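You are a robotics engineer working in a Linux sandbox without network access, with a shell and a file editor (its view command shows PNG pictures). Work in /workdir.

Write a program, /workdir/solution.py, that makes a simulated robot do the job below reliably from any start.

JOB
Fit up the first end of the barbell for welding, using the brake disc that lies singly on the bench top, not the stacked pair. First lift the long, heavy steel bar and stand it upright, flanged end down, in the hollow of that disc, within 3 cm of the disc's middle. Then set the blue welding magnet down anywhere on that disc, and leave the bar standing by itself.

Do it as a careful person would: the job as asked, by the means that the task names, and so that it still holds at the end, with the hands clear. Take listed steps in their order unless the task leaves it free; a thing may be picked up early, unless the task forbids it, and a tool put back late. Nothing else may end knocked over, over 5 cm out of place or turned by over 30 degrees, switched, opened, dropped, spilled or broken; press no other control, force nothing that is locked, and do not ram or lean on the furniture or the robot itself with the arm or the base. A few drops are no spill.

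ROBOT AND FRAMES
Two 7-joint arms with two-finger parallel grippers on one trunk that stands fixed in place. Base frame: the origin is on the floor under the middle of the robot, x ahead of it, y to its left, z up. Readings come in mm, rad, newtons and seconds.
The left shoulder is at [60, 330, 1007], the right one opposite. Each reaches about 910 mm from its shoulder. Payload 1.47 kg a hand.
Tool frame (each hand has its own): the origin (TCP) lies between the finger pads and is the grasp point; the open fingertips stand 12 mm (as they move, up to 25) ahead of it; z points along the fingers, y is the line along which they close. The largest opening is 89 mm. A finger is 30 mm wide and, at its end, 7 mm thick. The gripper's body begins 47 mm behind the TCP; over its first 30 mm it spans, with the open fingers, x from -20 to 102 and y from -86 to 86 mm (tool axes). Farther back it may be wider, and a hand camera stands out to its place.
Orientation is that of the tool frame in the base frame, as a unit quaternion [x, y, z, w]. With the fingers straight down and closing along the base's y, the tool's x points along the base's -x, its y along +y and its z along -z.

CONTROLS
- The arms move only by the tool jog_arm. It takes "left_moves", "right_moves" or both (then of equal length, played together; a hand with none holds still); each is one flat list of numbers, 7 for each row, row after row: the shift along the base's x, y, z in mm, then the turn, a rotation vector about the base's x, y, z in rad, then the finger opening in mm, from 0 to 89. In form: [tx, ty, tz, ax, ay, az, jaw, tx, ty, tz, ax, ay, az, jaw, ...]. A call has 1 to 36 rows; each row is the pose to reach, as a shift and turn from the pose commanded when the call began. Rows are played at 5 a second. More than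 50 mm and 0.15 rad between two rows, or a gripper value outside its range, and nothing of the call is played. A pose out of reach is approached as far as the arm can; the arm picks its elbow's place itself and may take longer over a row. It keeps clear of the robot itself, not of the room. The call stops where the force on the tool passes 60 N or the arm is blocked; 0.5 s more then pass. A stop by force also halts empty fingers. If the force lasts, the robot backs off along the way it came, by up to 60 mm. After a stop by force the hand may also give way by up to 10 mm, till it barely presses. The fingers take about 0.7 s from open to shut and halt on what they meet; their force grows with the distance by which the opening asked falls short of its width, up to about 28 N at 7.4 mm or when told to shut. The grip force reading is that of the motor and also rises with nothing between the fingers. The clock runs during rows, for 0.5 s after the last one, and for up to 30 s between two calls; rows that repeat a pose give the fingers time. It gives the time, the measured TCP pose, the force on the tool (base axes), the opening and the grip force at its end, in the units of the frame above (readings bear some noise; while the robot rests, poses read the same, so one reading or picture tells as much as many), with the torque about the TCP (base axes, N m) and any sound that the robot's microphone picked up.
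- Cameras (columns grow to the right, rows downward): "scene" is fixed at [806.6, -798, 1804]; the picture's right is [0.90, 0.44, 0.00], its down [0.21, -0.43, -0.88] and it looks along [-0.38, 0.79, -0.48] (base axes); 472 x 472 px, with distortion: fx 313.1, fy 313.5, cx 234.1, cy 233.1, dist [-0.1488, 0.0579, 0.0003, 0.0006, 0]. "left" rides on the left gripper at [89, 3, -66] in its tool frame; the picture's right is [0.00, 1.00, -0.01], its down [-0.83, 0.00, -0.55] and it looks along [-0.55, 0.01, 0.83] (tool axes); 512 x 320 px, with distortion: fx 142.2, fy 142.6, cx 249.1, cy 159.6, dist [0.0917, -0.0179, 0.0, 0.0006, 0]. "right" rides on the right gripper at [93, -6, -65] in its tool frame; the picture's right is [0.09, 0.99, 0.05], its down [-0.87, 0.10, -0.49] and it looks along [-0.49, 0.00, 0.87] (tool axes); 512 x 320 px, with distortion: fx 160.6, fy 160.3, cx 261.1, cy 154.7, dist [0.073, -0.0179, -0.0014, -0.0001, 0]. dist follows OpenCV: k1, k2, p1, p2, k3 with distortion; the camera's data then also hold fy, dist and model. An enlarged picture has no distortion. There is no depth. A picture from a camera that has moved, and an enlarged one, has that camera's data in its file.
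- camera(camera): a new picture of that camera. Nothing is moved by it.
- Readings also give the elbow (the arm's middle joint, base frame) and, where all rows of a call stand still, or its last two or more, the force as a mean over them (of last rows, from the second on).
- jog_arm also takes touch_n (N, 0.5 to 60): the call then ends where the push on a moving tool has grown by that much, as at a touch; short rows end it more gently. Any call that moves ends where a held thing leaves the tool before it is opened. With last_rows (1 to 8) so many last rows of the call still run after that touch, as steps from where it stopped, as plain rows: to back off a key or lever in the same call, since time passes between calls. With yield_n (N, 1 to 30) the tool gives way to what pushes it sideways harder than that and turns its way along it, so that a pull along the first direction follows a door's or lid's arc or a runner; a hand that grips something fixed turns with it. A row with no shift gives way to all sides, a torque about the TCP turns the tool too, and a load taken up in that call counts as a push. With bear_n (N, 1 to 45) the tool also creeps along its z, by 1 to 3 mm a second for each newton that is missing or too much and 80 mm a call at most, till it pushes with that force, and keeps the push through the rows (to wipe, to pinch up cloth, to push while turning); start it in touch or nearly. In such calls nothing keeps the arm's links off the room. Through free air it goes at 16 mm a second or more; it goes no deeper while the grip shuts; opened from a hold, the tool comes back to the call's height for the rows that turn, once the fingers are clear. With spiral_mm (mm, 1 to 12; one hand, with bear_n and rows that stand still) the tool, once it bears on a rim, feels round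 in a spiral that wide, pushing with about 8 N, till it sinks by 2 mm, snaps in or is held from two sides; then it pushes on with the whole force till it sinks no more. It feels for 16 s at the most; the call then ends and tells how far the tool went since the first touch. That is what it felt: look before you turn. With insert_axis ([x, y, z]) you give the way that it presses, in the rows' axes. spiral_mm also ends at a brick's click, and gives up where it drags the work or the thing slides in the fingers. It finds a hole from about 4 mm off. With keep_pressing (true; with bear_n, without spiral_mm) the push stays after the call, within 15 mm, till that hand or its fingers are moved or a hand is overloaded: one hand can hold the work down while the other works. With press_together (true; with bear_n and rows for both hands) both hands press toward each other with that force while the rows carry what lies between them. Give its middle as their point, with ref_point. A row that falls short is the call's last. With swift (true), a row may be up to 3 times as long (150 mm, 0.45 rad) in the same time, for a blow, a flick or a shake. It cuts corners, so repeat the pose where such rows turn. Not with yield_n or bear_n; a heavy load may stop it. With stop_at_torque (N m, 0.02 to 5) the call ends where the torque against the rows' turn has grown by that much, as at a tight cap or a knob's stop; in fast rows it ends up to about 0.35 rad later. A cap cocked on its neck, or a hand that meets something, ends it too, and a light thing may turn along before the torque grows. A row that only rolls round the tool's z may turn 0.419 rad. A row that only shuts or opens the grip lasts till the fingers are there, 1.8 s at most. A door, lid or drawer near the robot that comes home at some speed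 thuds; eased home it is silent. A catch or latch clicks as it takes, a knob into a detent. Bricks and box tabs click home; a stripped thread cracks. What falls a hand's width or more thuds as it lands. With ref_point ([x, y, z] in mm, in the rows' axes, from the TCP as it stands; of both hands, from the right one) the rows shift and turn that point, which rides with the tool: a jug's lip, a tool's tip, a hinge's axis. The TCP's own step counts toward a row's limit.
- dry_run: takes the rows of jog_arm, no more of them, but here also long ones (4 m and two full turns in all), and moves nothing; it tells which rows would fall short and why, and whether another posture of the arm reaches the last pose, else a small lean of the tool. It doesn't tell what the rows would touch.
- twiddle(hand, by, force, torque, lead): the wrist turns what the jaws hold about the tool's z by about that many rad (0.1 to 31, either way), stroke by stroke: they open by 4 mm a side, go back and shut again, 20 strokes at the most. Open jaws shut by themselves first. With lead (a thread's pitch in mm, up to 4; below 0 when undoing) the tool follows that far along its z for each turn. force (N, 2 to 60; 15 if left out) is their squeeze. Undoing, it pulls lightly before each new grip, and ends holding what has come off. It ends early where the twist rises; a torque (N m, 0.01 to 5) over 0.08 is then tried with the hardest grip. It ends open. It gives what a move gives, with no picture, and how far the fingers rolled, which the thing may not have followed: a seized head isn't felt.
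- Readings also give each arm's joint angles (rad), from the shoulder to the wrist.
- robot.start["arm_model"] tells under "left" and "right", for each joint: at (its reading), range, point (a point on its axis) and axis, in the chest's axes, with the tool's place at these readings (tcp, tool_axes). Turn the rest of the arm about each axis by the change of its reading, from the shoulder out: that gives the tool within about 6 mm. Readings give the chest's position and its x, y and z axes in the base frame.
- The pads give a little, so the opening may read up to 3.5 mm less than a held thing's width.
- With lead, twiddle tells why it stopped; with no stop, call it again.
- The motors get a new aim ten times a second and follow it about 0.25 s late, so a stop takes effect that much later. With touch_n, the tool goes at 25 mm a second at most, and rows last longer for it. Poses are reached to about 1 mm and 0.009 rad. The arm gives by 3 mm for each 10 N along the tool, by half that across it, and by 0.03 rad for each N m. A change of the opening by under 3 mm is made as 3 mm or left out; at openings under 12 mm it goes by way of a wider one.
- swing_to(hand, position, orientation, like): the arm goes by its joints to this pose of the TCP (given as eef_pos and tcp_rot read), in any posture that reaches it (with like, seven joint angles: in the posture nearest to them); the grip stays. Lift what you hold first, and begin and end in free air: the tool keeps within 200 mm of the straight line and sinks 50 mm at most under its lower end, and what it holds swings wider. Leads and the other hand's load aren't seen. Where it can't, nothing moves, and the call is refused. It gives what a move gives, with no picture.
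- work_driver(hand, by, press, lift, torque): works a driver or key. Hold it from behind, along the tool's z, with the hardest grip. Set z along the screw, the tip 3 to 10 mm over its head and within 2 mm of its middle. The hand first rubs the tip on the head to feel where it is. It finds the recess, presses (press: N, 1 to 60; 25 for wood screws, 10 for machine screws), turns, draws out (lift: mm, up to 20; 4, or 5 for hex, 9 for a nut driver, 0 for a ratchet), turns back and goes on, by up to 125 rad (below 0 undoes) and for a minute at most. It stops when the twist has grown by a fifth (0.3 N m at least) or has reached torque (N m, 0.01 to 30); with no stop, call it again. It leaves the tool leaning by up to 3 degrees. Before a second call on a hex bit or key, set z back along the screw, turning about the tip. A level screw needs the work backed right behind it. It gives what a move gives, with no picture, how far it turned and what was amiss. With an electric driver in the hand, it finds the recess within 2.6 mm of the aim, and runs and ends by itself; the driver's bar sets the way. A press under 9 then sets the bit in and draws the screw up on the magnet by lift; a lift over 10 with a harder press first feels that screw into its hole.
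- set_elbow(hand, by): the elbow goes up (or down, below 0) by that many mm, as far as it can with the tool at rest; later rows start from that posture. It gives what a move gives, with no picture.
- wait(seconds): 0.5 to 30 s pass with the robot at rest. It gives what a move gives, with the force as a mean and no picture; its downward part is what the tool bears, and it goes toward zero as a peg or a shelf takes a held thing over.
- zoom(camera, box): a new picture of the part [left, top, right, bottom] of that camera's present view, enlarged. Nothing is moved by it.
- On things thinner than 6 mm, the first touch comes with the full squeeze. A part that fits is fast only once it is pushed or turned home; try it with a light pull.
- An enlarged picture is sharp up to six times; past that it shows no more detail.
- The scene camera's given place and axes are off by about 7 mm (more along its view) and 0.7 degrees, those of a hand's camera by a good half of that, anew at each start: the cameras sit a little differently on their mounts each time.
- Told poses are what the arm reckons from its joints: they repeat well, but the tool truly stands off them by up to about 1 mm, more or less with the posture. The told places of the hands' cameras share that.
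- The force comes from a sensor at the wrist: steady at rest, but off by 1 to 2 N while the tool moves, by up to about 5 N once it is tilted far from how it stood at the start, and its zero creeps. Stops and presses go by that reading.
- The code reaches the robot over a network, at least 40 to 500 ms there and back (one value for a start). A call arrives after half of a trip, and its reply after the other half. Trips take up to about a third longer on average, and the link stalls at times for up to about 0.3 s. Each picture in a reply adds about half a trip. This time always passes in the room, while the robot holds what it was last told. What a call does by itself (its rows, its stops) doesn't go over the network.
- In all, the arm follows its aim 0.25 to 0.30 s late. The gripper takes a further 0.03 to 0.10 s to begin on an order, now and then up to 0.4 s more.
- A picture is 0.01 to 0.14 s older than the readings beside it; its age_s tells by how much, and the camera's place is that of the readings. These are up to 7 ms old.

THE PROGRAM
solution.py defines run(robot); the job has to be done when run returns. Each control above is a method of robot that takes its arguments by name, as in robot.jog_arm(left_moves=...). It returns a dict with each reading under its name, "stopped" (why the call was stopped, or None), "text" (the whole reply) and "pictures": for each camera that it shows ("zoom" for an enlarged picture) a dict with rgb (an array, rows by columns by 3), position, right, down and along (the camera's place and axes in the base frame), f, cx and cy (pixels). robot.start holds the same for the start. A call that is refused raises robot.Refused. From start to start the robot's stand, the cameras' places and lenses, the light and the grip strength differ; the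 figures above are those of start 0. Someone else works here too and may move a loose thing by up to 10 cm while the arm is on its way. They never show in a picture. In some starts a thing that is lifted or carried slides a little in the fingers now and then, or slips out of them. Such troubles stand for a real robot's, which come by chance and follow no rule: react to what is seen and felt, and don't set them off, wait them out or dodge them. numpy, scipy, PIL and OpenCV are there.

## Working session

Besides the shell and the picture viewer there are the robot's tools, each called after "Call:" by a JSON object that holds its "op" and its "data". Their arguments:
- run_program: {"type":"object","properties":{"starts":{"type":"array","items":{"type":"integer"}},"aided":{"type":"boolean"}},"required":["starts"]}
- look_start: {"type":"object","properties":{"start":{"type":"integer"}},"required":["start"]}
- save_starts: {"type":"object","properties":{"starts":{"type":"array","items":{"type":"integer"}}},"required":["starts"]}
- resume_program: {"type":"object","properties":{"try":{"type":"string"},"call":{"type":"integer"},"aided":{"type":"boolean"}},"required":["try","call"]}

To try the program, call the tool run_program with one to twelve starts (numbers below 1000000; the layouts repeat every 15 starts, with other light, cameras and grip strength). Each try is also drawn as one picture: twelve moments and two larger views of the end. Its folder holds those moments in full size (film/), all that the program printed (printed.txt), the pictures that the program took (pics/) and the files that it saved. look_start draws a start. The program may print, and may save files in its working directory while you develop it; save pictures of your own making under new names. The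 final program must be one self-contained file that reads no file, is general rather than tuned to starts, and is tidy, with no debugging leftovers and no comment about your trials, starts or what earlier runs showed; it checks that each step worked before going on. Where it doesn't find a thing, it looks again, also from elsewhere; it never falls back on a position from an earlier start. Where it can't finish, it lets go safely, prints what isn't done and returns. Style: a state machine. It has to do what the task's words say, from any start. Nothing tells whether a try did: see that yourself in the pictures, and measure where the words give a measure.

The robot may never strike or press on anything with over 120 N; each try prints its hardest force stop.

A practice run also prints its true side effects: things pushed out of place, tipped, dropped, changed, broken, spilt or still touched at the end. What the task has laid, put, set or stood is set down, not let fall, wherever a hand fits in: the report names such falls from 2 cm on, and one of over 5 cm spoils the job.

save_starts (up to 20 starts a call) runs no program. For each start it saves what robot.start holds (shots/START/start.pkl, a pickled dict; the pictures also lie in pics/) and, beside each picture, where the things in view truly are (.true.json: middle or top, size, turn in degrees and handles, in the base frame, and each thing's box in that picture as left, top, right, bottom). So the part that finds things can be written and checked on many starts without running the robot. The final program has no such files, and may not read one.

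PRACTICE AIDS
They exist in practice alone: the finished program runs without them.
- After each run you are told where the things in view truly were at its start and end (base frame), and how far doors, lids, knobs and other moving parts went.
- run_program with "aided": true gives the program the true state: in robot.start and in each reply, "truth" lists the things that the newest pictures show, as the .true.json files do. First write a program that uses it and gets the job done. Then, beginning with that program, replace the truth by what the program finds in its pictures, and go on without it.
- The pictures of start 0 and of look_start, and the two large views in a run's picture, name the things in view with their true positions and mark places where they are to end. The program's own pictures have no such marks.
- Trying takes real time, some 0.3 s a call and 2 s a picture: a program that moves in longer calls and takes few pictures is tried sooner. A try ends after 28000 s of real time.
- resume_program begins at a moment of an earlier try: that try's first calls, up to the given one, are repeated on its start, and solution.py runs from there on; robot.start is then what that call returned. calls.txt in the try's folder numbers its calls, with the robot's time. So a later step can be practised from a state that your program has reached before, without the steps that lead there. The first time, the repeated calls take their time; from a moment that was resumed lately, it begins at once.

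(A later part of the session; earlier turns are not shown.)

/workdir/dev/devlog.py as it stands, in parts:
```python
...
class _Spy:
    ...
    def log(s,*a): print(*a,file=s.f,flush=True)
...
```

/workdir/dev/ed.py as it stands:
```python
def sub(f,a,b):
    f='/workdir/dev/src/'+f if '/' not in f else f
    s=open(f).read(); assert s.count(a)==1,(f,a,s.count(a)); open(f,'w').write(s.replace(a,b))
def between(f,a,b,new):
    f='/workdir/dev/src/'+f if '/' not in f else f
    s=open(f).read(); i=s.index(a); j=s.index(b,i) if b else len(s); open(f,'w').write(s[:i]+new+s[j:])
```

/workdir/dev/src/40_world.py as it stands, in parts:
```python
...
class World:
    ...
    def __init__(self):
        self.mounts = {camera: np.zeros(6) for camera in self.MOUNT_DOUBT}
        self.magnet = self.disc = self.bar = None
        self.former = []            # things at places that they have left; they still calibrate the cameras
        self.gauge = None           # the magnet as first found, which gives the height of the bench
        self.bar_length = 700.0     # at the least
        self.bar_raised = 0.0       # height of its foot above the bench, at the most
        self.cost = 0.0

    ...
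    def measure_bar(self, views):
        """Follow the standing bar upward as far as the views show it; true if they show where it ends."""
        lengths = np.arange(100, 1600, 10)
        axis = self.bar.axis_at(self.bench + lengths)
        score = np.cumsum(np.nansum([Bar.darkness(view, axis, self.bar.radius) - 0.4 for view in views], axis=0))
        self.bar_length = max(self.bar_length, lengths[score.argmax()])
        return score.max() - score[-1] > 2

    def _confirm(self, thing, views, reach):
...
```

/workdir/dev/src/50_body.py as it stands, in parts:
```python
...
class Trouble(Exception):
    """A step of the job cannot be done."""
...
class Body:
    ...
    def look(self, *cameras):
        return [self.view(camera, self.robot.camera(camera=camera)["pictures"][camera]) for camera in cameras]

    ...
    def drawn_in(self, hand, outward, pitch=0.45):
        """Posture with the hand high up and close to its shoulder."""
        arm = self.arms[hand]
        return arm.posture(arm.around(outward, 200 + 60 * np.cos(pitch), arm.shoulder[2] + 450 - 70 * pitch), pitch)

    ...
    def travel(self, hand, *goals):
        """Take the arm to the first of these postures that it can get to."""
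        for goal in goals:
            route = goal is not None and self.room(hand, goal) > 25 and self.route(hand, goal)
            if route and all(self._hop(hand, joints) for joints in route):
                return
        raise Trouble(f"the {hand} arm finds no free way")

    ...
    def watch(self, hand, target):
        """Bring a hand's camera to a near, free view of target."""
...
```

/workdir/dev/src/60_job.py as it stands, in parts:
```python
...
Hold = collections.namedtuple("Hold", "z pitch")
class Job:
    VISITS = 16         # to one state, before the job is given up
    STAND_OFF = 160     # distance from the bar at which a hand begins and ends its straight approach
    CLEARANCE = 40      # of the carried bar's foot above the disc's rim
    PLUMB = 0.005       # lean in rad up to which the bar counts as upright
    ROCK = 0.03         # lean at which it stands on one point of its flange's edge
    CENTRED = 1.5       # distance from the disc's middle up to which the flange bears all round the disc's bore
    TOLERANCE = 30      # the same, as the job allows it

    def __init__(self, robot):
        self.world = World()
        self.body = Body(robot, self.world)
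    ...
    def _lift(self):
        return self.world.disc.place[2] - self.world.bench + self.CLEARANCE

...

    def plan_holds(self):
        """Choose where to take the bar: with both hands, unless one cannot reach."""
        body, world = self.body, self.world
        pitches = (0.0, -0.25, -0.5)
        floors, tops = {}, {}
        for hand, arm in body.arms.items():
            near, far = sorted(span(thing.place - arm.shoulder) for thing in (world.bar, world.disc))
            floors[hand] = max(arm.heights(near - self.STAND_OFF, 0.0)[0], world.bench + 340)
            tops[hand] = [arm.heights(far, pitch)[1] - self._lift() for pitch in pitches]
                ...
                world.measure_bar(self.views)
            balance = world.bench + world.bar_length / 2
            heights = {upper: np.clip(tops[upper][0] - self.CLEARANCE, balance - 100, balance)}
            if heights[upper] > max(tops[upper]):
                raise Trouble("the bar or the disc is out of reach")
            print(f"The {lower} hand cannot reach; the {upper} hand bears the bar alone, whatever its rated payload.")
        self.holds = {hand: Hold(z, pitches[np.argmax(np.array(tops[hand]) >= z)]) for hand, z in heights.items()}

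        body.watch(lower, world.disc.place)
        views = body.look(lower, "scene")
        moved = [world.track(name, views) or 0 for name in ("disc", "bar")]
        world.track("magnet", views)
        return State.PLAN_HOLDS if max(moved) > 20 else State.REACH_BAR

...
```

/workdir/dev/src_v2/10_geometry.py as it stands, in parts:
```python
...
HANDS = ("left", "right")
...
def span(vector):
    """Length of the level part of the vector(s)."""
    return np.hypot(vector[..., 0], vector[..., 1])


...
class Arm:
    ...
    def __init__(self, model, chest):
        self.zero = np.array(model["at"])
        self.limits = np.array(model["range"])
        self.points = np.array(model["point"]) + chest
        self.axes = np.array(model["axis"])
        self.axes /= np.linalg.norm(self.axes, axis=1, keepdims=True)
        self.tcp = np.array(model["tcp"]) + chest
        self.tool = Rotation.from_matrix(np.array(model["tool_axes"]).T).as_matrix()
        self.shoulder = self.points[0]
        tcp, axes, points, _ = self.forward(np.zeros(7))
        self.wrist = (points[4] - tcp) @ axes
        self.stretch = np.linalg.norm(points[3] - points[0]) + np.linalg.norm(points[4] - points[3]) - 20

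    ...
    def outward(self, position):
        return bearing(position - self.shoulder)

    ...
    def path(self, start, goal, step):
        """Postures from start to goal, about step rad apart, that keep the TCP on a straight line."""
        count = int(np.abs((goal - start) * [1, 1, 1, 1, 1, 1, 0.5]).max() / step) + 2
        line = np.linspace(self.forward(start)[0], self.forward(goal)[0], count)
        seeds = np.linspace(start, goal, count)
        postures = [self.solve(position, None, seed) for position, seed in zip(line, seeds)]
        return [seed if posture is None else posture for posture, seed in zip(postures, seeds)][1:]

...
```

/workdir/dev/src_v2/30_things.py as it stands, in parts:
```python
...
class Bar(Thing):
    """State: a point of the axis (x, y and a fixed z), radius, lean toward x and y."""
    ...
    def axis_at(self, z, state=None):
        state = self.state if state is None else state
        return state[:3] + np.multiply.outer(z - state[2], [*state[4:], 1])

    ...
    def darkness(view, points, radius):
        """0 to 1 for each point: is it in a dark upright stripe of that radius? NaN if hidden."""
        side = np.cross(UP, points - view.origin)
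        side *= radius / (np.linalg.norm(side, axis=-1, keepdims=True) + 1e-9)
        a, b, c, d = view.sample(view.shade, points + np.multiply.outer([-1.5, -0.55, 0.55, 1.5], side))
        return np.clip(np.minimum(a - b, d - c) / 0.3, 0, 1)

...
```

Call:
{"op": "run_program", "data": {"starts": [14,117,119,132,121,122,124,130], "aided": true}}

```text
start 14: the program ran to its end; ended at 302 s after 214 calls; force stops 0; side effects: none; picture: runs/024_start14/film.png
truly, at the start (base frame, mm): steel barbell bar middle [250.0, 739.0, 1566.0], turned -39.0 degrees; rusty disc hub top [495.0, 615.0, 1006.0], turned -51.0 degrees; welding magnet middle [593.0, 366.0, 1006.0], turned -39.0 degrees; brake disc middle [495.0, 615.0, 1024.0], turned -39.0 degrees
truly, at the end (base frame, mm): steel barbell bar middle [495.0, 613.0, 1573.0], turned -66.0 degrees; rusty disc hub top [495.0, 614.0, 1006.0], turned -51.0 degrees; welding magnet middle [519.0, 518.0, 1057.0], turned -42.0 degrees; brake disc middle [495.0, 614.0, 1024.0], turned -39.0 degrees
truly, parts that move: top drawer slides from 0 (shut) to 405 (open) mm: 0 at the start, 0 to 0 on the way, 0 at the end
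The right hand cannot reach; the left hand bears the bar alone, whatever its rated payload.
The right hand cannot reach; the left hand bears the bar alone, whatever its rated payload.
Done: the bar stands 1 mm from the disc's middle, the magnet lies on the disc.
su plho reba grba liba caba loba plba loba chse liba caba loba plba loba chse reba plho reba grba liba caba loba plba loba chse (7.5) ceba loba plba chse (1.0) reba fima rema grma plma fima in

start 117: the program ran to its end; ended at 121 s after 69 calls; force stops 0; side effects: bar tipped; bar is still touched; picture: runs/024_start117/film.png
truly, at the start (base frame, mm): steel barbell bar middle [585.0, 540.0, 1516.0], turned -84.0 degrees; rusty disc hub top [669.0, 276.0, 972.0], turned -96.0 degrees; welding magnet middle [560.0, 30.0, 972.0], turned -84.0 degrees; brake disc middle [669.0, 276.0, 989.0], turned -84.0 degrees
truly, at the end (base frame, mm): steel barbell bar middle [711.0, 279.0, 1390.0], turned -100.0 degrees; rusty disc hub top [669.0, 276.0, 972.0], turned -96.0 degrees; welding magnet middle [560.0, 30.0, 972.0], turned -84.0 degrees; brake disc middle [669.0, 276.0, 989.0], turned -84.0 degrees; lid middle [711.0, 610.0, 1225.0], turned -131.0 degrees; clamping knob middle [994.0, 503.0, 1294.0], turned -84.0 degrees; square tube insert middle [981.0, 535.0, 1297.0], turned -59.0 degrees; front hinge leaf middle [1028.0, 472.0, 1289.0], turned to -0.0 degrees (shut 0.0, open 180.0); large steel washer middle [823.0, 62.0, 967.0], turned -82.0 degrees; paint marker middle [1100.0, 337.0, 1295.0], turned -26.0 degrees; back hinge leaf middle [1047.0, 497.0, 1289.0], turned to -0.0 degrees (shut 0.0, open 180.0)
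truly, parts that move: front hinge leaf turns from 0 (shut) to 180 (open) degrees: -0 at the start, -0 to -0 on the way, -0 at the end; back hinge leaf turns from 0 (shut) to 180 (open) degrees: -0 at the start, -0 to -0 on the way, -0 at the end
The right hand cannot reach; the left hand bears the bar alone, whatever its rated payload.
Stopped, as the bar finds no footing. Not done: stand the bar in the disc; set the magnet on the disc.
The hands stay where they are, as the bar finds no footing.
su plho reba grba liba caba loba loba

start 119: the program ran to its end; ended at 148 s after 76 calls; force stops 4, the hardest at 60 N; side effects: bar tipped; bar is still touched; picture: runs/024_start119/film.png
truly, at the start (base frame, mm): steel barbell bar middle [250.0, 739.0, 1566.0], turned -39.0 degrees; rusty disc hub top [495.0, 615.0, 1006.0], turned -51.0 degrees; welding magnet middle [593.0, 366.0, 1006.0], turned -39.0 degrees; brake disc middle [495.0, 615.0, 1024.0], turned -39.0 degrees
truly, at the end (base frame, mm): steel barbell bar middle [420.0, 682.0, 1448.0], turned -52.0 degrees; rusty disc hub top [495.0, 615.0, 1006.0], turned -51.0 degrees; welding magnet middle [593.0, 366.0, 1006.0], turned -39.0 degrees; brake disc middle [495.0, 615.0, 1024.0], turned -39.0 degrees; square tube insert middle [525.0, 1012.0, 1340.0], turned -12.0 degrees; clamping knob middle [562.0, 1003.0, 1338.0], turned -39.0 degrees; front hinge leaf middle [608.0, 1005.0, 1332.0], turned to -0.0 degrees (shut 0.0, open 180.0); back hinge leaf middle [603.0, 1036.0, 1332.0], turned to -0.0 degrees (shut 0.0, open 180.0); camera mount middle [514.0, 1074.0, 1354.0], turned -7.0 degrees; oil can middle [393.0, 893.0, 1104.0], turned -125.0 degrees;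 paint marker middle [744.0, 947.0, 1338.0], turned 5.0 degrees; clear plastic bag middle [584.0, 1075.0, 1342.0]
truly, parts that move: front hinge leaf turns from 0 (shut) to 180 (open) degrees: -0 at the start, -0 to -0 on the way, -0 at the end; back hinge leaf turns from 0 (shut) to 180 (open) degrees: -0 at the start, -0 to -0 on the way, -0 at the end
The right hand cannot reach; the left hand bears the bar alone, whatever its rated payload.
Stopped, as the bar finds no footing. Not done: stand the bar in the disc; set the magnet on the disc.
The hands stay where they are, as the bar finds no footing.
su plho reba grba liba caba loba loba

start 132: the program ran to its end; ended at 205 s after 136 calls; force stops 0; side effects: none; picture: runs/024_start132/film.png
truly, at the start (base frame, mm): steel barbell bar middle [585.0, 540.0, 1516.0], turned -84.0 degrees; rusty disc hub top [669.0, 276.0, 972.0], turned -96.0 degrees; welding magnet middle [560.0, 30.0, 972.0], turned -84.0 degrees; brake disc middle [669.0, 276.0, 989.0], turned -84.0 degrees
truly, at the end (base frame, mm): steel barbell bar middle [669.0, 277.0, 1524.0], turned -104.0 degrees; rusty disc hub top [669.0, 276.0, 972.0], turned -96.0 degrees; welding magnet middle [617.0, 191.0, 1022.0], turned -88.0 degrees; brake disc middle [669.0, 276.0, 989.0], turned -84.0 degrees
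truly, parts that move: front hinge leaf turns from 0 (shut) to 180 (open) degrees: -0 at the start, -0 to -0 on the way, -0 at the end; top drawer slides from 0 (shut) to 408 (open) mm: 0 at the start, 0 to 0 on the way, 0 at the end
The right hand cannot reach; the left hand bears the bar alone, whatever its rated payload.
Done: the bar stands 0 mm from the disc's middle, the magnet lies on the disc.
su plho reba grba liba caba loba plba loba chse (9.2) ceba loba plba chse (0.6) reba fima rema grma plma fima in

start 121: the program ran to its end; ended at 241 s after 141 calls; force stops 0; side effects: none; picture: runs/024_start121/film.png
truly, at the start (base frame, mm): steel barbell bar middle [475.0, 323.0, 1395.0], turned -94.0 degrees; rusty disc hub top [513.0, 53.0, 899.0], turned -106.0 degrees; welding magnet middle [366.0, -167.0, 900.0], turned -94.0 degrees; brake disc middle [513.0, 53.0, 916.0], turned -94.0 degrees; welding gauntlet middle [446.0, 559.0, 908.0]; steel practice plate middle [526.0, -488.0, 895.0], turned -109.0 degrees; spare wire spool middle [661.0, 319.0, 945.0], turned -125.0 degrees
truly, at the end (base frame, mm): steel barbell bar middle [512.0, 52.0, 1402.0], turned -124.0 degrees; rusty disc hub top [513.0, 53.0, 899.0], turned -106.0 degrees; welding magnet middle [443.0, -27.0, 946.0], turned -74.0 degrees; brake disc middle [513.0, 53.0, 916.0], turned -94.0 degrees
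truly, parts that move: front hinge leaf turns from 0 (shut) to 180 (open) degrees: -0 at the start, -0 to -0 on the way, -0 at the end; thumb screw turns from 0 (shut) to 720 (open) degrees: 0 at the start, 0 to 0 on the way, 0 at the end; back hinge leaf turns from 0 (shut) to 180 (open) degrees: -0 at the start, -0 to -0 on the way, -0 at the end; top drawer slides from 0 (shut) to 401 (open) mm: 0 at the start, 0 to 0 on the way, 0 at the end
Done: the bar stands 1 mm from the disc's middle, the magnet lies on the disc.
su plho reba grba liba caba loba plba loba chse (2.3) ceba loba plba chse (1.1) reba fima rema grma plma fima in

start 122: the program ran to its end; ended at 176 s after 128 calls; force stops 0; side effects: none; picture: runs/024_start122/film.png
truly, at the start (base frame, mm): steel barbell bar middle [514.0, 194.0, 1398.0], turned -96.0 degrees; rusty disc hub top [538.0, -45.0, 900.0], turned -108.0 degrees; welding magnet middle [402.0, -234.0, 900.0], turned -96.0 degrees; brake disc middle [538.0, -45.0, 916.0], turned -96.0 degrees; welding gauntlet middle [496.0, 403.0, 907.0]; paste tub lid middle [634.0, -351.0, 984.0], turned 35.0 degrees; lid middle [715.0, 264.0, 1101.0], turned 132.0 degrees; cutting paste tub middle [634.0, -351.0, 941.0], turned 35.0 degrees; welding gauntlet middle [556.0, 531.0, 906.0]; steel practice plate middle [524.0, -559.0, 896.0], turned -93.0 degrees
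truly, at the end (base frame, mm): steel barbell bar middle [539.0, -47.0, 1404.0], turned -117.0 degrees; rusty disc hub top [538.0, -45.0, 900.0], turned -108.0 degrees; welding magnet middle [473.0, -115.0, 945.0], turned -76.0 degrees; brake disc middle [538.0, -45.0, 916.0], turned -96.0 degrees
truly, parts that move: front hinge leaf turns from 0 (shut) to 180 (open) degrees: -0 at the start, -0 to -0 on the way, -0 at the end; thumb screw turns from 0 (shut) to 720 (open) degrees: 0 at the start, 0 to 0 on the way, 0 at the end; back hinge leaf turns from 0 (shut) to 180 (open) degrees: -0 at the start, -0 to -0 on the way, -0 at the end; top drawer slides from 0 (shut) to 354 (open) mm: 0 at the start, 0 to 0 on the way, 0 at the end; second drawer slides from 0 (shut) to 354 (open) mm: 0 at the start, 0 to 0 on the way, 0 at the end
Done: the bar stands 1 mm from the disc's middle, the magnet lies on the disc.
su plho reba grba liba caba loba plba chse (2.8) ceba loba plba chse (1.4) reba fima rema grma plma fima in

start 124: the program ran to its end; ended at 217 s after 135 calls; force stops 0; side effects: none; picture: runs/024_start124/film.png
truly, at the start (base frame, mm): steel barbell bar middle [529.0, 316.0, 1332.0], turned -87.0 degrees; rusty disc hub top [587.0, 85.0, 852.0], turned -99.0 degrees; welding magnet middle [481.0, -120.0, 853.0], turned -87.0 degrees; brake disc middle [587.0, 85.0, 868.0], turned -87.0 degrees; welding gauntlet middle [481.0, 519.0, 859.0]; lid middle [739.0, 354.0, 1050.0], turned 17.0 degrees
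truly, at the end (base frame, mm): steel barbell bar middle [588.0, 85.0, 1338.0], turned -102.0 degrees; rusty disc hub top [587.0, 85.0, 852.0], turned -99.0 degrees; welding magnet middle [562.0, 3.0, 896.0], turned -74.0 degrees; brake disc middle [587.0, 85.0, 868.0], turned -87.0 degrees
truly, parts that move: front hinge leaf turns from 0 (shut) to 180 (open) degrees: -0 at the start, -0 to -0 on the way, -0 at the end; thumb screw turns from 0 (shut) to 720 (open) degrees: 0 at the start, 0 to 0 on the way, 0 at the end; back hinge leaf turns from 0 (shut) to 180 (open) degrees: -0 at the start, -0 to -0 on the way, -0 at the end; top drawer slides from 0 (shut) to 351 (open) mm: 0 at the start, 0 to 0 on the way, 0 at the end
Done: the bar stands 1 mm from the disc's middle, the magnet lies on the disc.
su plho reba grba liba caba loba plba loba chse (5.8) ceba loba plba chse (0.9) reba fima rema grma plma fima in

start 130: the program ran to its end; ended at 169 s after 117 calls; force stops 0; side effects: none; picture: runs/024_start130/film.png
truly, at the start (base frame, mm): steel barbell bar middle [560.0, 187.0, 1239.0], turned -95.0 degrees; rusty disc hub top [586.0, -52.0, 793.0], turned -107.0 degrees; welding magnet middle [451.0, -244.0, 794.0], turned -95.0 degrees; brake disc middle [586.0, -52.0, 808.0], turned -95.0 degrees; welding gauntlet middle [540.0, 397.0, 801.0]
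truly, at the end (base frame, mm): steel barbell bar middle [586.0, -52.0, 1245.0], turned -115.0 degrees; rusty disc hub top [586.0, -52.0, 793.0], turned -107.0 degrees; welding magnet middle [504.0, -101.0, 835.0], turned -93.0 degrees; brake disc middle [586.0, -52.0, 808.0], turned -95.0 degrees
truly, parts that move: front hinge leaf turns from 0 (shut) to 180 (open) degrees: -0 at the start, -0 to -0 on the way, -0 at the end; thumb screw turns from 0 (shut) to 720 (open) degrees: 0 at the start, 0 to 0 on the way, 0 at the end; back hinge leaf turns from 0 (shut) to 180 (open) degrees: -0 at the start, -0 to -0 on the way, -0 at the end; top drawer slides from 0 (shut) to 355 (open) mm: 0 at the start, 0 to 0 on the way, 0 at the end; second drawer slides from 0 (shut) to 355 (open) mm: 0 at the start, 0 to 0 on the way, 0 at the end
Done: the bar stands 1 mm from the disc's middle, the magnet lies on the disc.
su plho reba grba liba caba loba plba loba chse (0.9) reba fima rema grma plma fima in
```

```bash
cd /workdir && cat > dev/lg.sh <<'E'
#!/bin/bash
# lg.sh RUN FROM_STATE NLINES
awk "/== $2/{p=1} p" runs/$1/log.txt | grep -v "^[0-9]* pic\|dry every" | sed 's/stopped in row[^)]*)//; s/jog_a //' | cut -c1-${4:-170} | head -${3:-40}
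E
chmod +x dev/lg.sh; grep -h "Hold(" runs/024_start{117,119,14,132}/log.txt; dev/lg.sh 024_start117 grip_bar 26; dev/lg.sh 024_start119 grip_bar 26
```

```text
{'left': Hold(z=np.float64(1469.399291804589), pitch=0.0)} len 1100 bench 965.110621714266
{'left': Hold(z=np.float64(1518.3253027850715), pitch=0.0)} len 1120 bench 992.1132188285553
{'left': Hold(z=np.float64(1519.9398538908617), pitch=0.0)} len 1120 bench 997.4524489890663
{'left': Hold(z=np.float64(1520.97252542249), pitch=0.0)} len 1120 bench 998.0500830571665
{'left': Hold(z=np.float64(1468.5330721832374), pitch=0.0)} len 1100 bench 965.4083712695502
== grip_bar pic 13
30 wait 46s |l 582 536 1468 F -0.8 -0.2 1.4 T -0.08 0.21 -0.03 w88.7  
31 48s |l 582 536 1469 F 0.0 0.0 0.0 T 0.00 0.00 0.01 w42.5  
32 49s |l 582 537 1469 F 0.0 1.4 0.4 T 0.06 -0.05 0.08 w31.7 bar(585 538 1517 965 0 0) 
== lift_bar pic 13
33 51s |l 586 538 1470 F 0.7 0.6 -17.8 T -0.26 0.55 -0.02 w31.7 felt 81.0 -261.7 lean 0.0 0.0 bar(591 540 1517 964 0 1) 
34 56s |l 587 538 1548 F -0.2 -0.1 -20.4 T 0.18 -0.50 0.01 w31.7 felt 79.9 -261.4 lean 0.0 0.0 bar(591 540 1596 1043 0 1) 
== carry_bar pic 13
    track p16 0.3  disc[rs/11] 667.8 276.1 1012.4 135.5 0.0 -0.0 c9 0s
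    gauge_bar p16 False  bar[/12] 582.5 536.6 1415.2 15.4 0.0 0.0 c9 0s
    gauge_bar p16 False  bar[/12] 582.5 536.6 1415.2 15.4 0.0 0.0 c9 0s
    gauge_bar p16 False  bar[/12] 582.5 536.6 1415.2 15.4 0.0 0.0 c9 1s
    gauge_bar p16 False  bar[/12] 582.5 536.6 1415.2 15.4 0.0 0.0 c9 0s
39 60s |l 593 520 1548 F -0.1 -0.4 -19.0 T -0.06 0.19 0.04 w31.7 felt 74.3 -243.0 lean 0.0 0.0 bar(599 522 1594 1040 0 4) 
40 63s |l 598 500 1549 F 0.8 -0.2 -19.7 T -0.16 0.41 0.09 w31.7 felt 69.2 -223.8 lean 0.0 0.0 bar(604 503 1595 1041 0 4) 
41 65s |l 604 480 1549 F 0.0 -0.2 -18.6 T 0.01 0.07 0.05 w31.7 felt 63.1 -203.9 lean 0.0 0.0 bar(611 482 1595 1041 0 4) 
42 68s |l 610 462 1549 F 1.0 0.6 -19.3 T -0.05 0.42 -0.02 w31.7 felt 57.5 -184.9 lean 0.0 0.0 bar(617 463 1595 1041 0 5) 
43 70s |l 616 442 1550 F 1.0 -0.3 -17.9 T -0.12 0.58 0.06 w31.7 felt 52.1 -165.0 lean 0.0 0.0 bar(623 443 1595 1042 0 5) 
44 72s |l 624 423 1547 F 0.6 0.0 -19.4 T -0.06 0.41 0.04 w31.7 felt 43.8 -146.7 lean 0.0 0.0 bar(633 425 1592 1039 0 8) 
45 75s |l 628 403 1550 F -0.3 0.2 -18.7 T 0.16 -0.45 -0.01 w31.1 felt 39.8 -126.6 lean 0.0 0.0 bar(638 405 1594 1042 0 10) 
46 77s |l 634 385 1547 F 0.5 -0.4 -19.4 T 0.11 0.63 0.07 w31.1 felt 33.2 -108.0 lean 0.0 0.0 bar(647 386 1591 1043 0 13) 
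47 80s |l 641 366 1548 F 0.3 0.1 -18.8 T 0.13 0.27 0.05 w31.1 felt 27.1 -89.1 lean 0.0 0.0 bar(656 367 1591 1055 0 20) 
48 82s |l 650 347 1541 F 0.1 -0.6 -19.6 T 0.01 0.40 0.13 w31.7 felt 17.4 -70.0 lean 0.0 0.0 bar(679 347 1572 1155 0 46) : TOUCH
49 wait 83s |l 650 347 1538 F 1.4 0.0 -19.1 T 0.13 1.21 -0.05 w31.7 felt 17.5 -70.4 lean 0.0 0.0 bar(680 347 1567 1170 0 49) 
50 85s |l 653 334 1542 F 0.5 -0.5 -19.1 T 0.16 0.36 -0.03 w31.7 felt 15.1 -57.6 lean 0.0 0.0 bar(682 334 1570 1162 0 47) 
    track p19 0.2  disc[rs/13] 668.0 276.1 1012.3 135.7 0.0 -0.0 c9 0s
== grip_bar pic 16
39 wait 72s |l 254 742 1518 F -1.6 1.5 -1.5 T 0.21 -0.11 -0.31 w88.8  
40 73s |l 254 742 1518 F -0.2 0.0 -0.1 T 0.01 -0.01 -0.02 w42.8  
41 75s |l 254 742 1518 F -1.5 0.7 0.6 T 0.01 0.05 -0.01 w31.2 bar(253 738 1566 999 0 0) 
== lift_bar pic 16
42 77s |l 256 746 1520 F 0.1 0.0 -18.7 T -0.31 0.17 0.02 w31.2 felt 240.7 -128.8 lean 0.0 0.0 bar(255 743 1568 1000 0 1) 
43 81s |l 256 746 1602 F 0.1 -0.9 -18.4 T 0.50 -0.28 0.08 w31.2 felt 240.5 -129.3 lean 0.0 0.0 bar(254 742 1650 1082 0 0) 
== carry_bar pic 16
    track p19 0.6  disc[rs/12] 497.1 617.6 1040.1 134.4 0.0 0.0 c18 0s
    gauge_bar p19 True  bar[lrs/3] 258.7 744.6 1602.1 15.4 0.4 0.6 c19 1s
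48 86s |l 274 737 1601 F 0.4 -0.4 -18.0 T 0.57 -0.37 0.09 w30.8 felt 222.9 -120.1 lean 0.0 0.0 bar(272 733 1648 1081 0 0) 
49 88s |l 293 729 1597 F 0.6 0.6 -19.6 T -0.34 0.13 0.04 w30.8 felt 203.5 -112.1 lean 0.0 0.0 bar(292 726 1644 1076 0 1) 
50 91s |l 310 718 1600 F 0.2 -0.1 -18.4 T -0.54 0.33 0.03 w30.8 felt 186.8 -100.9 lean 0.0 0.0 bar(307 713 1646 1078 0 1) 
51 94s |l 328 708 1601 F 0.2 1.0 -18.1 T -0.37 0.17 -0.05 w30.8 felt 169.0 -91.4 lean 0.0 0.0 bar(322 700 1646 1077 0 6) 
52 96s |l 344 698 1601 F 0.0 0.2 -18.8 T 0.26 -0.13 0.02 w30.8 felt 152.0 -81.2 lean 0.0 0.0 bar(331 680 1641 1092 0 19) 
53 99s |l 362 688 1601 F 2.3 1.1 -21.8 T 1.60 -1.45 0.15 w31.2 felt 134.5 -71.5 lean 0.0 0.0 bar(348 671 1640 1100 0 23) 
54 101s |l 379 678 1603 F 0.0 0.3 -17.0 T -0.07 -0.23 -0.12 w31.2 felt 117.4 -61.2 lean 0.0 0.0 bar(365 662 1640 1109 0 25) 
55 103s |l 388 678 1598 F 0.7 1.5 -21.4 T 0.87 -0.98 -0.11 w31.2 felt 108.0 -61.1 lean 0.0 0.0 bar(375 663 1633 1106 0 26) : TOUCH
56 wait 104s |l 390 679 1593 F -0.1 0.1 -19.2 T -0.26 0.08 -0.07 w31.2 felt 106.0 -62.4 lean 0.0 0.0 bar(379 667 1629 1093 0 24) 
57 107s |l 406 668 1598 F -0.7 -0.5 -14.6 T -0.28 0.17 0.00 w31.2 felt 90.7 -51.3 lean 0.0 0.0 bar(394 656 1632 1111 0 28) 
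== lower_bar pic 19
58 109s |l 406 668 1597 F 0.8 -0.3 -15.0 T -0.21 0.31 0.18 w31.2 felt 90.8 -51.0 lean 0.0 0.0 bar(395 657 1629 1114 0 30) 
59 110s |l 408 672 1584 F 1.6 -0.4 -15.5 T -0.34 0.23 0.28 w31.2 felt 88.0 -54.8 lean 0.0 0.0 bar(400 663 1615 1105 0 31) stops so far: 1, the hardest at 60 N : the force
60 112s |l 408 672 1582 F -0.1 -0.4 -19.2 T 0.06 -0.11 0.04 w31.6 felt 87.9 -55.3 lean 0.0 0.0 bar(401 664 1612 1107 0 32) stops so far: 2, the hardest at 60 N : the forc
61 114s |l 410 674 1577 F -0.4 0.2 -20.5 T 0.65 -0.79 -0.05 w31.6 felt 86.6 -57.5 lean 0.0 0.0 bar(404 668 1606 1113 0 34) stops so far: 2, the hardest at 60 N
62 117s |l 411 676 1534 F 0.0 0.8 -18.6 T -0.19 0.17 -0.01 w31.6 felt 85.1 -58.9 lean 0.0 0.0 bar(409 673 1561 1075 0 36) stops so far: 3, the hardest at 60 N : the force
```

```bash
cd /workdir && python - <<'E'
import sys; sys.path.insert(0,'dev')
from ed import *
J='60_job.py'
sub('10_geometry.py',"np.linalg.norm(points[4] - points[3]) - 20","np.linalg.norm(points[4] - points[3]) - 12")
sub(J,"CLEARANCE = 40 ","CLEARANCE = 35 ")
between(J,'    def plan_holds(self):','''        body.watch(lower, world.disc.place)
        views''','''    def _above_balance(self, free_hand):
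        """Height of a hold from which the bar hangs upright by itself."""
        body, world = self.body, self.world
        if not world.measure_bar(self.views):
            body.travel(free_hand, body.drawn_in(free_hand, body.arms[free_hand].outward(world.bar.place), -0.7))
            if not world.measure_bar(body.look(free_hand, "scene")):
                raise Trouble("the bar's upper end cannot be seen")
        return world.bench + world.bar_length / 2 + 40

    def plan_holds(self):
        """Choose where to take the bar: with both hands unless one cannot reach, and with the fingers near level."""
        body, world = self.body, self.world
        pitches = np.linspace(0, -0.5, 21)
        floors, tops = {}, {}
        for hand, arm in body.arms.items():
            near, far = sorted(span(thing.place - arm.shoulder) for thing in (world.bar, world.disc))
            floors[hand] = max(arm.heights(near - self.STAND_OFF, 0.0)[0], world.bench + 340)
            tops[hand] = np.array([arm.heights(far, pitch)[1] for pitch in pitches]) - self._lift()
        lower, upper = sorted(HANDS, key=lambda hand: floors[hand] + max(tops[hand]))
        world.measure_bar(self.views)
        reserve = 20
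        high = min(max(tops[upper]) - reserve, floors[lower] + 260, world.bench + world.bar_length - 120)
        heights = {upper: high, lower: min(tops[lower][0] - reserve, floors[lower], high - 210)}
        if heights[lower] < world.bench + 200:
            heights, reserve = {upper: self._above_balance(lower)}, 0
            if heights[upper] > max(tops[upper]):
                raise Trouble("the bar or the disc is out of reach")
            if len(self.holds) != 1:
                print(f"The {lower} hand cannot reach: the {upper} one bears the bar alone, over its rated payload.")
        self.holds = {hand: Hold(z, pitches[np.argmax(tops[hand] - reserve >= z)]) for hand, z in heights.items()}

''')
sub('40_world.py','''        """Follow the standing bar upward as far as the views show it; true if they show where it ends."""
        lengths = np.arange(100, 1600, 10)
        axis = self.bar.axis_at(self.bench + lengths)
        score = np.cumsum(np.nansum([Bar.darkness(view, axis, self.bar.radius) - 0.4 for view in views], axis=0))
        self.bar_length = max(self.bar_length, lengths[score.argmax()])
        return score.max() - score[-1] > 2
''','''        """Follow the standing bar upward as far as the views show it; true once its end has been seen."""
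        if not self.bar_measured:
            lengths = np.arange(100, 1600, 10)
            axis = self.bar.axis_at(self.bench + lengths)
            score = np.cumsum(np.nansum([Bar.darkness(view, axis, self.bar.radius) - 0.4 for view in views], axis=0))
            self.bar_measured = lengths[score.argmax()] > 0.95 * self.bar_length and score.max() - score[-1] > 2
            self.bar_length = max(self.bar_length, lengths[score.argmax()])
        return self.bar_measured
''')
sub('40_world.py','''        self.bar_raised = 0.0 ''','''        self.bar_measured = False   # whether that is its whole length
        self.bar_raised = 0.0 ''')
E
bash dev/build.sh; dev/lg.sh 024_start14 lift_bar 50 140 | grep -v "track\||r "
```

```text
1523 solution.py
== lift_bar pic 16
42 65s |l 252 743 1523 F 0.1 -0.2 -18.7 T -0.07 0.05 0.03 w31.3 felt 242.4 -127.1 lean 0.0 0.0 bar(252 743 1569 1002 0 0) 
43 70s |l 251 739 1610 F 0.1 -0.1 -19.0 T 0.01 0.08 0.02 w31.3 felt 243.4 -122.9 lean 0.0 0.0 bar(250 739 1615 1047 0 1) 
== carry_bar pic 16
    gauge_bar p19 False  bar[/11] 250.7 738.7 1447.4 15.2 0.1 -0.0 c20 1s
    gauge_bar p19 False  bar[/11] 250.7 738.7 1447.4 15.2 0.1 -0.0 c20 1s
    gauge_bar p19 False  bar[/11] 250.7 738.7 1447.4 15.2 0.1 -0.0 c20 1s
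    gauge_bar p19 False  bar[/11] 250.7 738.7 1447.4 15.2 0.1 -0.0 c20 0s
48 74s |l 270 733 1606 F -0.8 -0.7 -19.0 T 0.17 -0.12 -0.01 w31.3 felt 224.6 -116.7 lean 0.0 0.0 bar(269 733 1602 1033 0 3) : TOUCH
49 wait 76s |l 270 733 1604 F -0.1 -0.1 -18.7 T -0.31 0.11 -0.01 w31.3 felt 223.7 -116.7 lean 0.0 0.0 bar(270 733 1601 1032 0 3) 
50 78s |l 288 724 1606 F -0.4 0.2 -18.3 T 0.10 -0.07 -0.05 w31.3 felt 205.9 -107.6 lean 0.0 0.0 bar(288 724 1601 1033 0 2) 
51 80s |l 306 714 1606 F -0.4 -0.4 -18.8 T 0.00 -0.12 0.02 w31.3 felt 188.3 -97.7 lean 0.0 0.0 bar(306 714 1601 1032 0 2) 
52 83s |l 323 705 1606 F 0.1 0.2 -19.0 T -0.02 -0.09 0.03 w31.3 felt 171.2 -88.8 lean 0.0 0.0 bar(323 705 1600 1032 0 2) 
53 86s |l 341 696 1606 F -0.4 0.4 -18.8 T 0.05 0.17 0.00 w31.3 felt 153.0 -79.8 lean 0.0 0.0 bar(341 696 1600 1032 0 2) 
54 87s |l 349 696 1599 F 0.1 0.8 -18.9 T -0.27 -0.15 -0.02 w31.3 felt 145.6 -79.7 lean 0.0 0.0 bar(349 696 1576 1007 0 3) : TOUCH
55 wait 88s |l 348 695 1602 F -0.4 0.2 -18.3 T -0.36 0.09 -0.04 w31.3 felt 145.8 -79.3 lean 0.0 0.0 bar(348 695 1580 1011 0 3) 
56 91s |l 366 685 1603 F -0.2 0.8 -19.1 T 0.00 -0.09 -0.06 w31.3 felt 128.2 -69.4 lean 0.0 0.0 bar(366 686 1579 1011 0 1) 
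57 92s |l 376 679 1605 F 0.5 1.2 -9.4 T 0.26 -0.08 -0.07 w31.3 felt 118.5 -63.3 lean 0.0 0.0 bar(375 680 1567 999 0 3) : TOUCH
58 wait 93s |l 375 680 1605 F -0.5 0.7 -9.6 T 0.15 0.04 -0.03 w31.3 felt 119.4 -63.5 lean 0.0 0.0  
== lower_bar pic 19
59 94s |l 375 679 1606 F -1.2 0.3 -3.6 T -0.17 0.24 0.00 w31.3 felt 119.8 -62.7 lean 0.0 0.0 bar(374 680 1567 999 0 3) 
60 96s |l 374 678 1606 F -1.0 0.4 1.7 T 0.00 -0.01 0.02 w31.3 felt 120.3 -62.2 lean 0.0 0.0 bar(374 679 1567 999 0 2) 
== plumb_bar pic 19
    gauge_bar p22 True  bar[lrs/3] 374.7 678.8 1605.5 15.3 2.4 1.1 c23 1s
65 102s |l 351 667 1604 F -0.4 -0.7 -2.1 T -0.09 0.17 0.01 w31.3 felt 143.6 -51.2 lean 0.0 0.0 bar(352 669 1566 999 0 0) 
66 wait 103s |l 350 667 1604 F -0.1 -0.1 -4.2 T 0.18 0.03 -0.04 w31.3 felt 144.0 -51.6 lean 0.0 0.0  
== lower_bar pic 22
67 104s |l 350 667 1604 F 0.3 -0.1 -1.6 T 0.06 0.13 -0.06 w31.3 felt 144.9 -51.2 lean 0.0 0.0 bar(351 668 1566 999 0 0) 
    gauge_bar p25 True  bar[lrs/3] 350.2 667.3 1604.1 15.3 -0.1 0.1 c23 1s
== check_seat pic 25
== lift_bar pic 25
71 107s |l 352 670 1608 F -0.2 0.5 -19.0 T -0.34 0.02 -0.04 w31.3 felt 141.3 -55.6 lean 0.0 0.0 bar(353 671 1570 1002 0 1) disc(495 614 1024
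72 111s |l 314 684 1608 F -0.2 0.8 -19.1 T 0.04 -0.22 -0.03 w31.3 felt 179.5 -70.2 lean 0.0 0.0 bar(315 686 1569 1002 0 0) 
73 115s |l 314 685 1687 F 0.6 1.0 -19.6 T 0.05 -0.23 0.03 w31.3 felt 179.4 -70.4 lean 0.0 0.0 bar(316 687 1641 1073 0 1) 
== carry_bar pic 25
    gauge_bar p28 True  bar[lrs/3] 314.3 684.4 1686.7 15.3 -0.8 -0.8 c25 1s
77 dry left hand would fall short: row 1 (row 1: the arm is stretched; short by 49.0 mm and 0.087 rad; no clear posture reaches the last pos
== lower_bar pic 28
78 121s |l 312 682 1612 F -0.1 0.3 -11.8 T -0.20 -0.02 -0.04 w31.3 felt 181.1 -67.8 lean 0.0 0.0 bar(314 684 1566 999 0 1) : TOUCH
79 wait 122s |l 312 682 1612 F 0.2 0.5 -11.8 T -0.14 -0.11 -0.01 w31.3 felt 181.2 -67.9 lean 0.0 0.0  
80 123s |l 312 682 1612 F 0.2 0.5 -9.0 T -0.23 -0.02 0.00 w31.3 felt 181.5 -67.4 lean 0.0 0.0  
81 125s |l 311 681 1613 F 0.2 0.7 -5.8 T -0.11 -0.07 -0.04 w31.3 felt 182.3 -66.6 lean 0.0 0.0 bar(313 683 1566 999 0 1) 
82 126s |l 311 681 1613 F 0.9 0.8 2.2 T -0.07 -0.21 0.07 w31.3 felt 182.4 -66.2 lean 0.0 0.0  
== plumb_bar pic 28
```

Call:
{"op": "run_program", "data": {"starts": [14,117,119,134,147,149], "aided": true}}

```text
start 14: the program ran to its end; ended at 410 s after 309 calls; force stops 0; side effects: none; picture: runs/025_start14/film.png
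truly, at the start (base frame, mm): steel barbell bar middle [250.0, 739.0, 1566.0], turned -39.0 degrees; rusty disc hub top [495.0, 615.0, 1006.0], turned -51.0 degrees; welding magnet middle [593.0, 366.0, 1006.0], turned -39.0 degrees; brake disc middle [495.0, 615.0, 1024.0], turned -39.0 degrees
truly, at the end (base frame, mm): steel barbell bar middle [496.0, 615.0, 1573.0], turned -65.0 degrees; rusty disc hub top [495.0, 615.0, 1006.0], turned -51.0 degrees; welding magnet middle [519.0, 517.0, 1057.0], turned -42.0 degrees; brake disc middle [495.0, 615.0, 1024.0], turned -39.0 degrees
truly, parts that move: top drawer slides from 0 (shut) to 405 (open) mm: 0 at the start, 0 to 0 on the way, 0 at the end
The right hand cannot reach: the left one bears the bar alone, over its rated payload.
Done: the bar stands 1 mm from the disc's middle, the magnet lies on the disc.
su plho reba grba liba caba loba plba loba chse liba loba plba loba chse liba loba plba loba chse reba plho reba grba liba caba loba plba loba chse liba caba loba plba loba chse liba caba loba plba chse liba caba loba plba loba chse liba caba loba plba loba chse (4.9) ceba loba plba chse (0.4) reba fima rema grma plma fima in

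start 117: the program ran to its end; ended at 200 s after 134 calls; force stops 0; side effects: none; picture: runs/025_start117/film.png
truly, at the start (base frame, mm): steel barbell bar middle [585.0, 540.0, 1516.0], turned -84.0 degrees; rusty disc hub top [669.0, 276.0, 972.0], turned -96.0 degrees; welding magnet middle [560.0, 30.0, 972.0], turned -84.0 degrees; brake disc middle [669.0, 276.0, 989.0], turned -84.0 degrees
truly, at the end (base frame, mm): steel barbell bar middle [669.0, 277.0, 1524.0], turned -104.0 degrees; rusty disc hub top [669.0, 276.0, 972.0], turned -96.0 degrees; welding magnet middle [616.0, 192.0, 1022.0], turned -87.0 degrees; brake disc middle [669.0, 276.0, 989.0], turned -84.0 degrees
truly, parts that move: top drawer slides from 0 (shut) to 408 (open) mm: 0 at the start, 0 to 0 on the way, 0 at the end
The right hand cannot reach: the left one bears the bar alone, over its rated payload.
Done: the bar stands 0 mm from the disc's middle, the magnet lies on the disc.
su plho reba grba liba caba loba plba loba chse (5.3) ceba loba plba chse (1.2) reba fima rema grma plma fima in

start 119: the program ran to its end; ended at 549 s after 333 calls; force stops 0; side effects: none; picture: runs/025_start119/film.png
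truly, at the start (base frame, mm): steel barbell bar middle [250.0, 739.0, 1566.0], turned -39.0 degrees; rusty disc hub top [495.0, 615.0, 1006.0], turned -51.0 degrees; welding magnet middle [593.0, 366.0, 1006.0], turned -39.0 degrees; brake disc middle [495.0, 615.0, 1024.0], turned -39.0 degrees
truly, at the end (base frame, mm): steel barbell bar middle [434.0, 672.0, 1617.0], turned -73.0 degrees; rusty disc hub top [495.0, 615.0, 1006.0], turned -51.0 degrees; welding magnet middle [593.0, 366.0, 1006.0], turned -39.0 degrees; brake disc middle [495.0, 615.0, 1024.0], turned -39.0 degrees
The right hand cannot reach: the left one bears the bar alone, over its rated payload.
Stopped, as step LIFT_BAR keeps failing. Not done: stand the bar in the disc; set the magnet on the disc.
su plho reba grba liba caba loba plba chse reba plho reba grba liba caba loba plba loba chse reba plho reba grba liba caba loba plba loba chse liba caba loba plba chse liba loba plba loba chse liba loba plba chse liba loba plba chse liba loba plba loba chse liba loba plba loba chse liba caba loba plba loba chse liba loba plba loba loba chse liba loba plba loba loba chse liba loba plba chse liba loba plba chse liba loba plba chse liba loba plba chse loba plba reba

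start 134: the program ran to its end; ended at 583 s after 317 calls; force stops 0; side effects: none; picture: runs/025_start134/film.png
truly, at the start (base frame, mm): steel barbell bar middle [250.0, 739.0, 1566.0], turned -39.0 degrees; rusty disc hub top [495.0, 615.0, 1006.0], turned -51.0 degrees; welding magnet middle [593.0, 366.0, 1006.0], turned -39.0 degrees; brake disc middle [495.0, 615.0, 1024.0], turned -39.0 degrees
truly, at the end (base frame, mm): steel barbell bar middle [495.0, 613.0, 1573.0], turned -66.0 degrees; rusty disc hub top [495.0, 615.0, 1006.0], turned -51.0 degrees; welding magnet middle [519.0, 518.0, 1057.0], turned -42.0 degrees; brake disc middle [495.0, 615.0, 1024.0], turned -39.0 degrees
truly, parts that move: top drawer slides from 0 (shut) to 405 (open) mm: 0 at the start, 0 to 0 on the way, 0 at the end
The right hand cannot reach: the left one bears the bar alone, over its rated payload.
Done: the bar stands 1 mm from the disc's middle, the magnet lies on the disc.
su plho reba grba liba caba loba plba loba chse reba plho reba grba liba caba loba plba loba chse reba plho reba grba liba loba plba loba chse reba plho reba grba liba caba loba plba loba chse reba plho reba grba liba caba loba plba loba chse (3.0) ceba loba plba chse (1.4) reba fima rema grma plma fima in

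start 147: the program ran to its end; ended at 213 s after 133 calls; force stops 0; side effects: none; picture: runs/025_start147/film.png
truly, at the start (base frame, mm): steel barbell bar middle [585.0, 540.0, 1516.0], turned -84.0 degrees; rusty disc hub top [669.0, 276.0, 972.0], turned -96.0 degrees; welding magnet middle [560.0, 30.0, 972.0], turned -84.0 degrees; brake disc middle [669.0, 276.0, 989.0], turned -84.0 degrees
truly, at the end (base frame, mm): steel barbell bar middle [670.0, 277.0, 1524.0], turned -106.0 degrees; rusty disc hub top [669.0, 276.0, 972.0], turned -96.0 degrees; welding magnet middle [615.0, 190.0, 1022.0], turned -87.0 degrees; brake disc middle [669.0, 276.0, 989.0], turned -84.0 degrees
truly, parts that move: top drawer slides from 0 (shut) to 408 (open) mm: 0 at the start, 0 to 0 on the way, 0 at the end
The right hand cannot reach: the left one bears the bar alone, over its rated payload.
Done: the bar stands 2 mm from the disc's middle, the magnet lies on the disc.
su plho reba grba liba caba loba plba loba chse (13.1) ceba loba plba chse (0.6) reba fima rema grma plma fima in

start 149: the program ran to its end; ended at 242 s after 144 calls; force stops 0; side effects: none; picture: runs/025_start149/film.png
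truly, at the start (base frame, mm): steel barbell bar middle [250.0, 739.0, 1566.0], turned -39.0 degrees; rusty disc hub top [495.0, 615.0, 1006.0], turned -51.0 degrees; welding magnet middle [593.0, 366.0, 1006.0], turned -39.0 degrees; brake disc middle [495.0, 615.0, 1024.0], turned -39.0 degrees
truly, at the end (base frame, mm): steel barbell bar middle [494.0, 614.0, 1573.0], turned -65.0 degrees; rusty disc hub top [495.0, 615.0, 1006.0], turned -51.0 degrees; welding magnet middle [518.0, 519.0, 1057.0], turned -42.0 degrees; brake disc middle [495.0, 615.0, 1024.0], turned -39.0 degrees
truly, parts that move: top drawer slides from 0 (shut) to 405 (open) mm: 0 at the start, 0 to 0 on the way, 0 at the end
The right hand cannot reach: the left one bears the bar alone, over its rated payload.
Done: the bar stands 1 mm from the disc's middle, the magnet lies on the disc.
su plho reba grba liba caba loba plba loba chse (10.5c) ceba loba plba chse (0.2c) reba fima rema grma plma fima in
```

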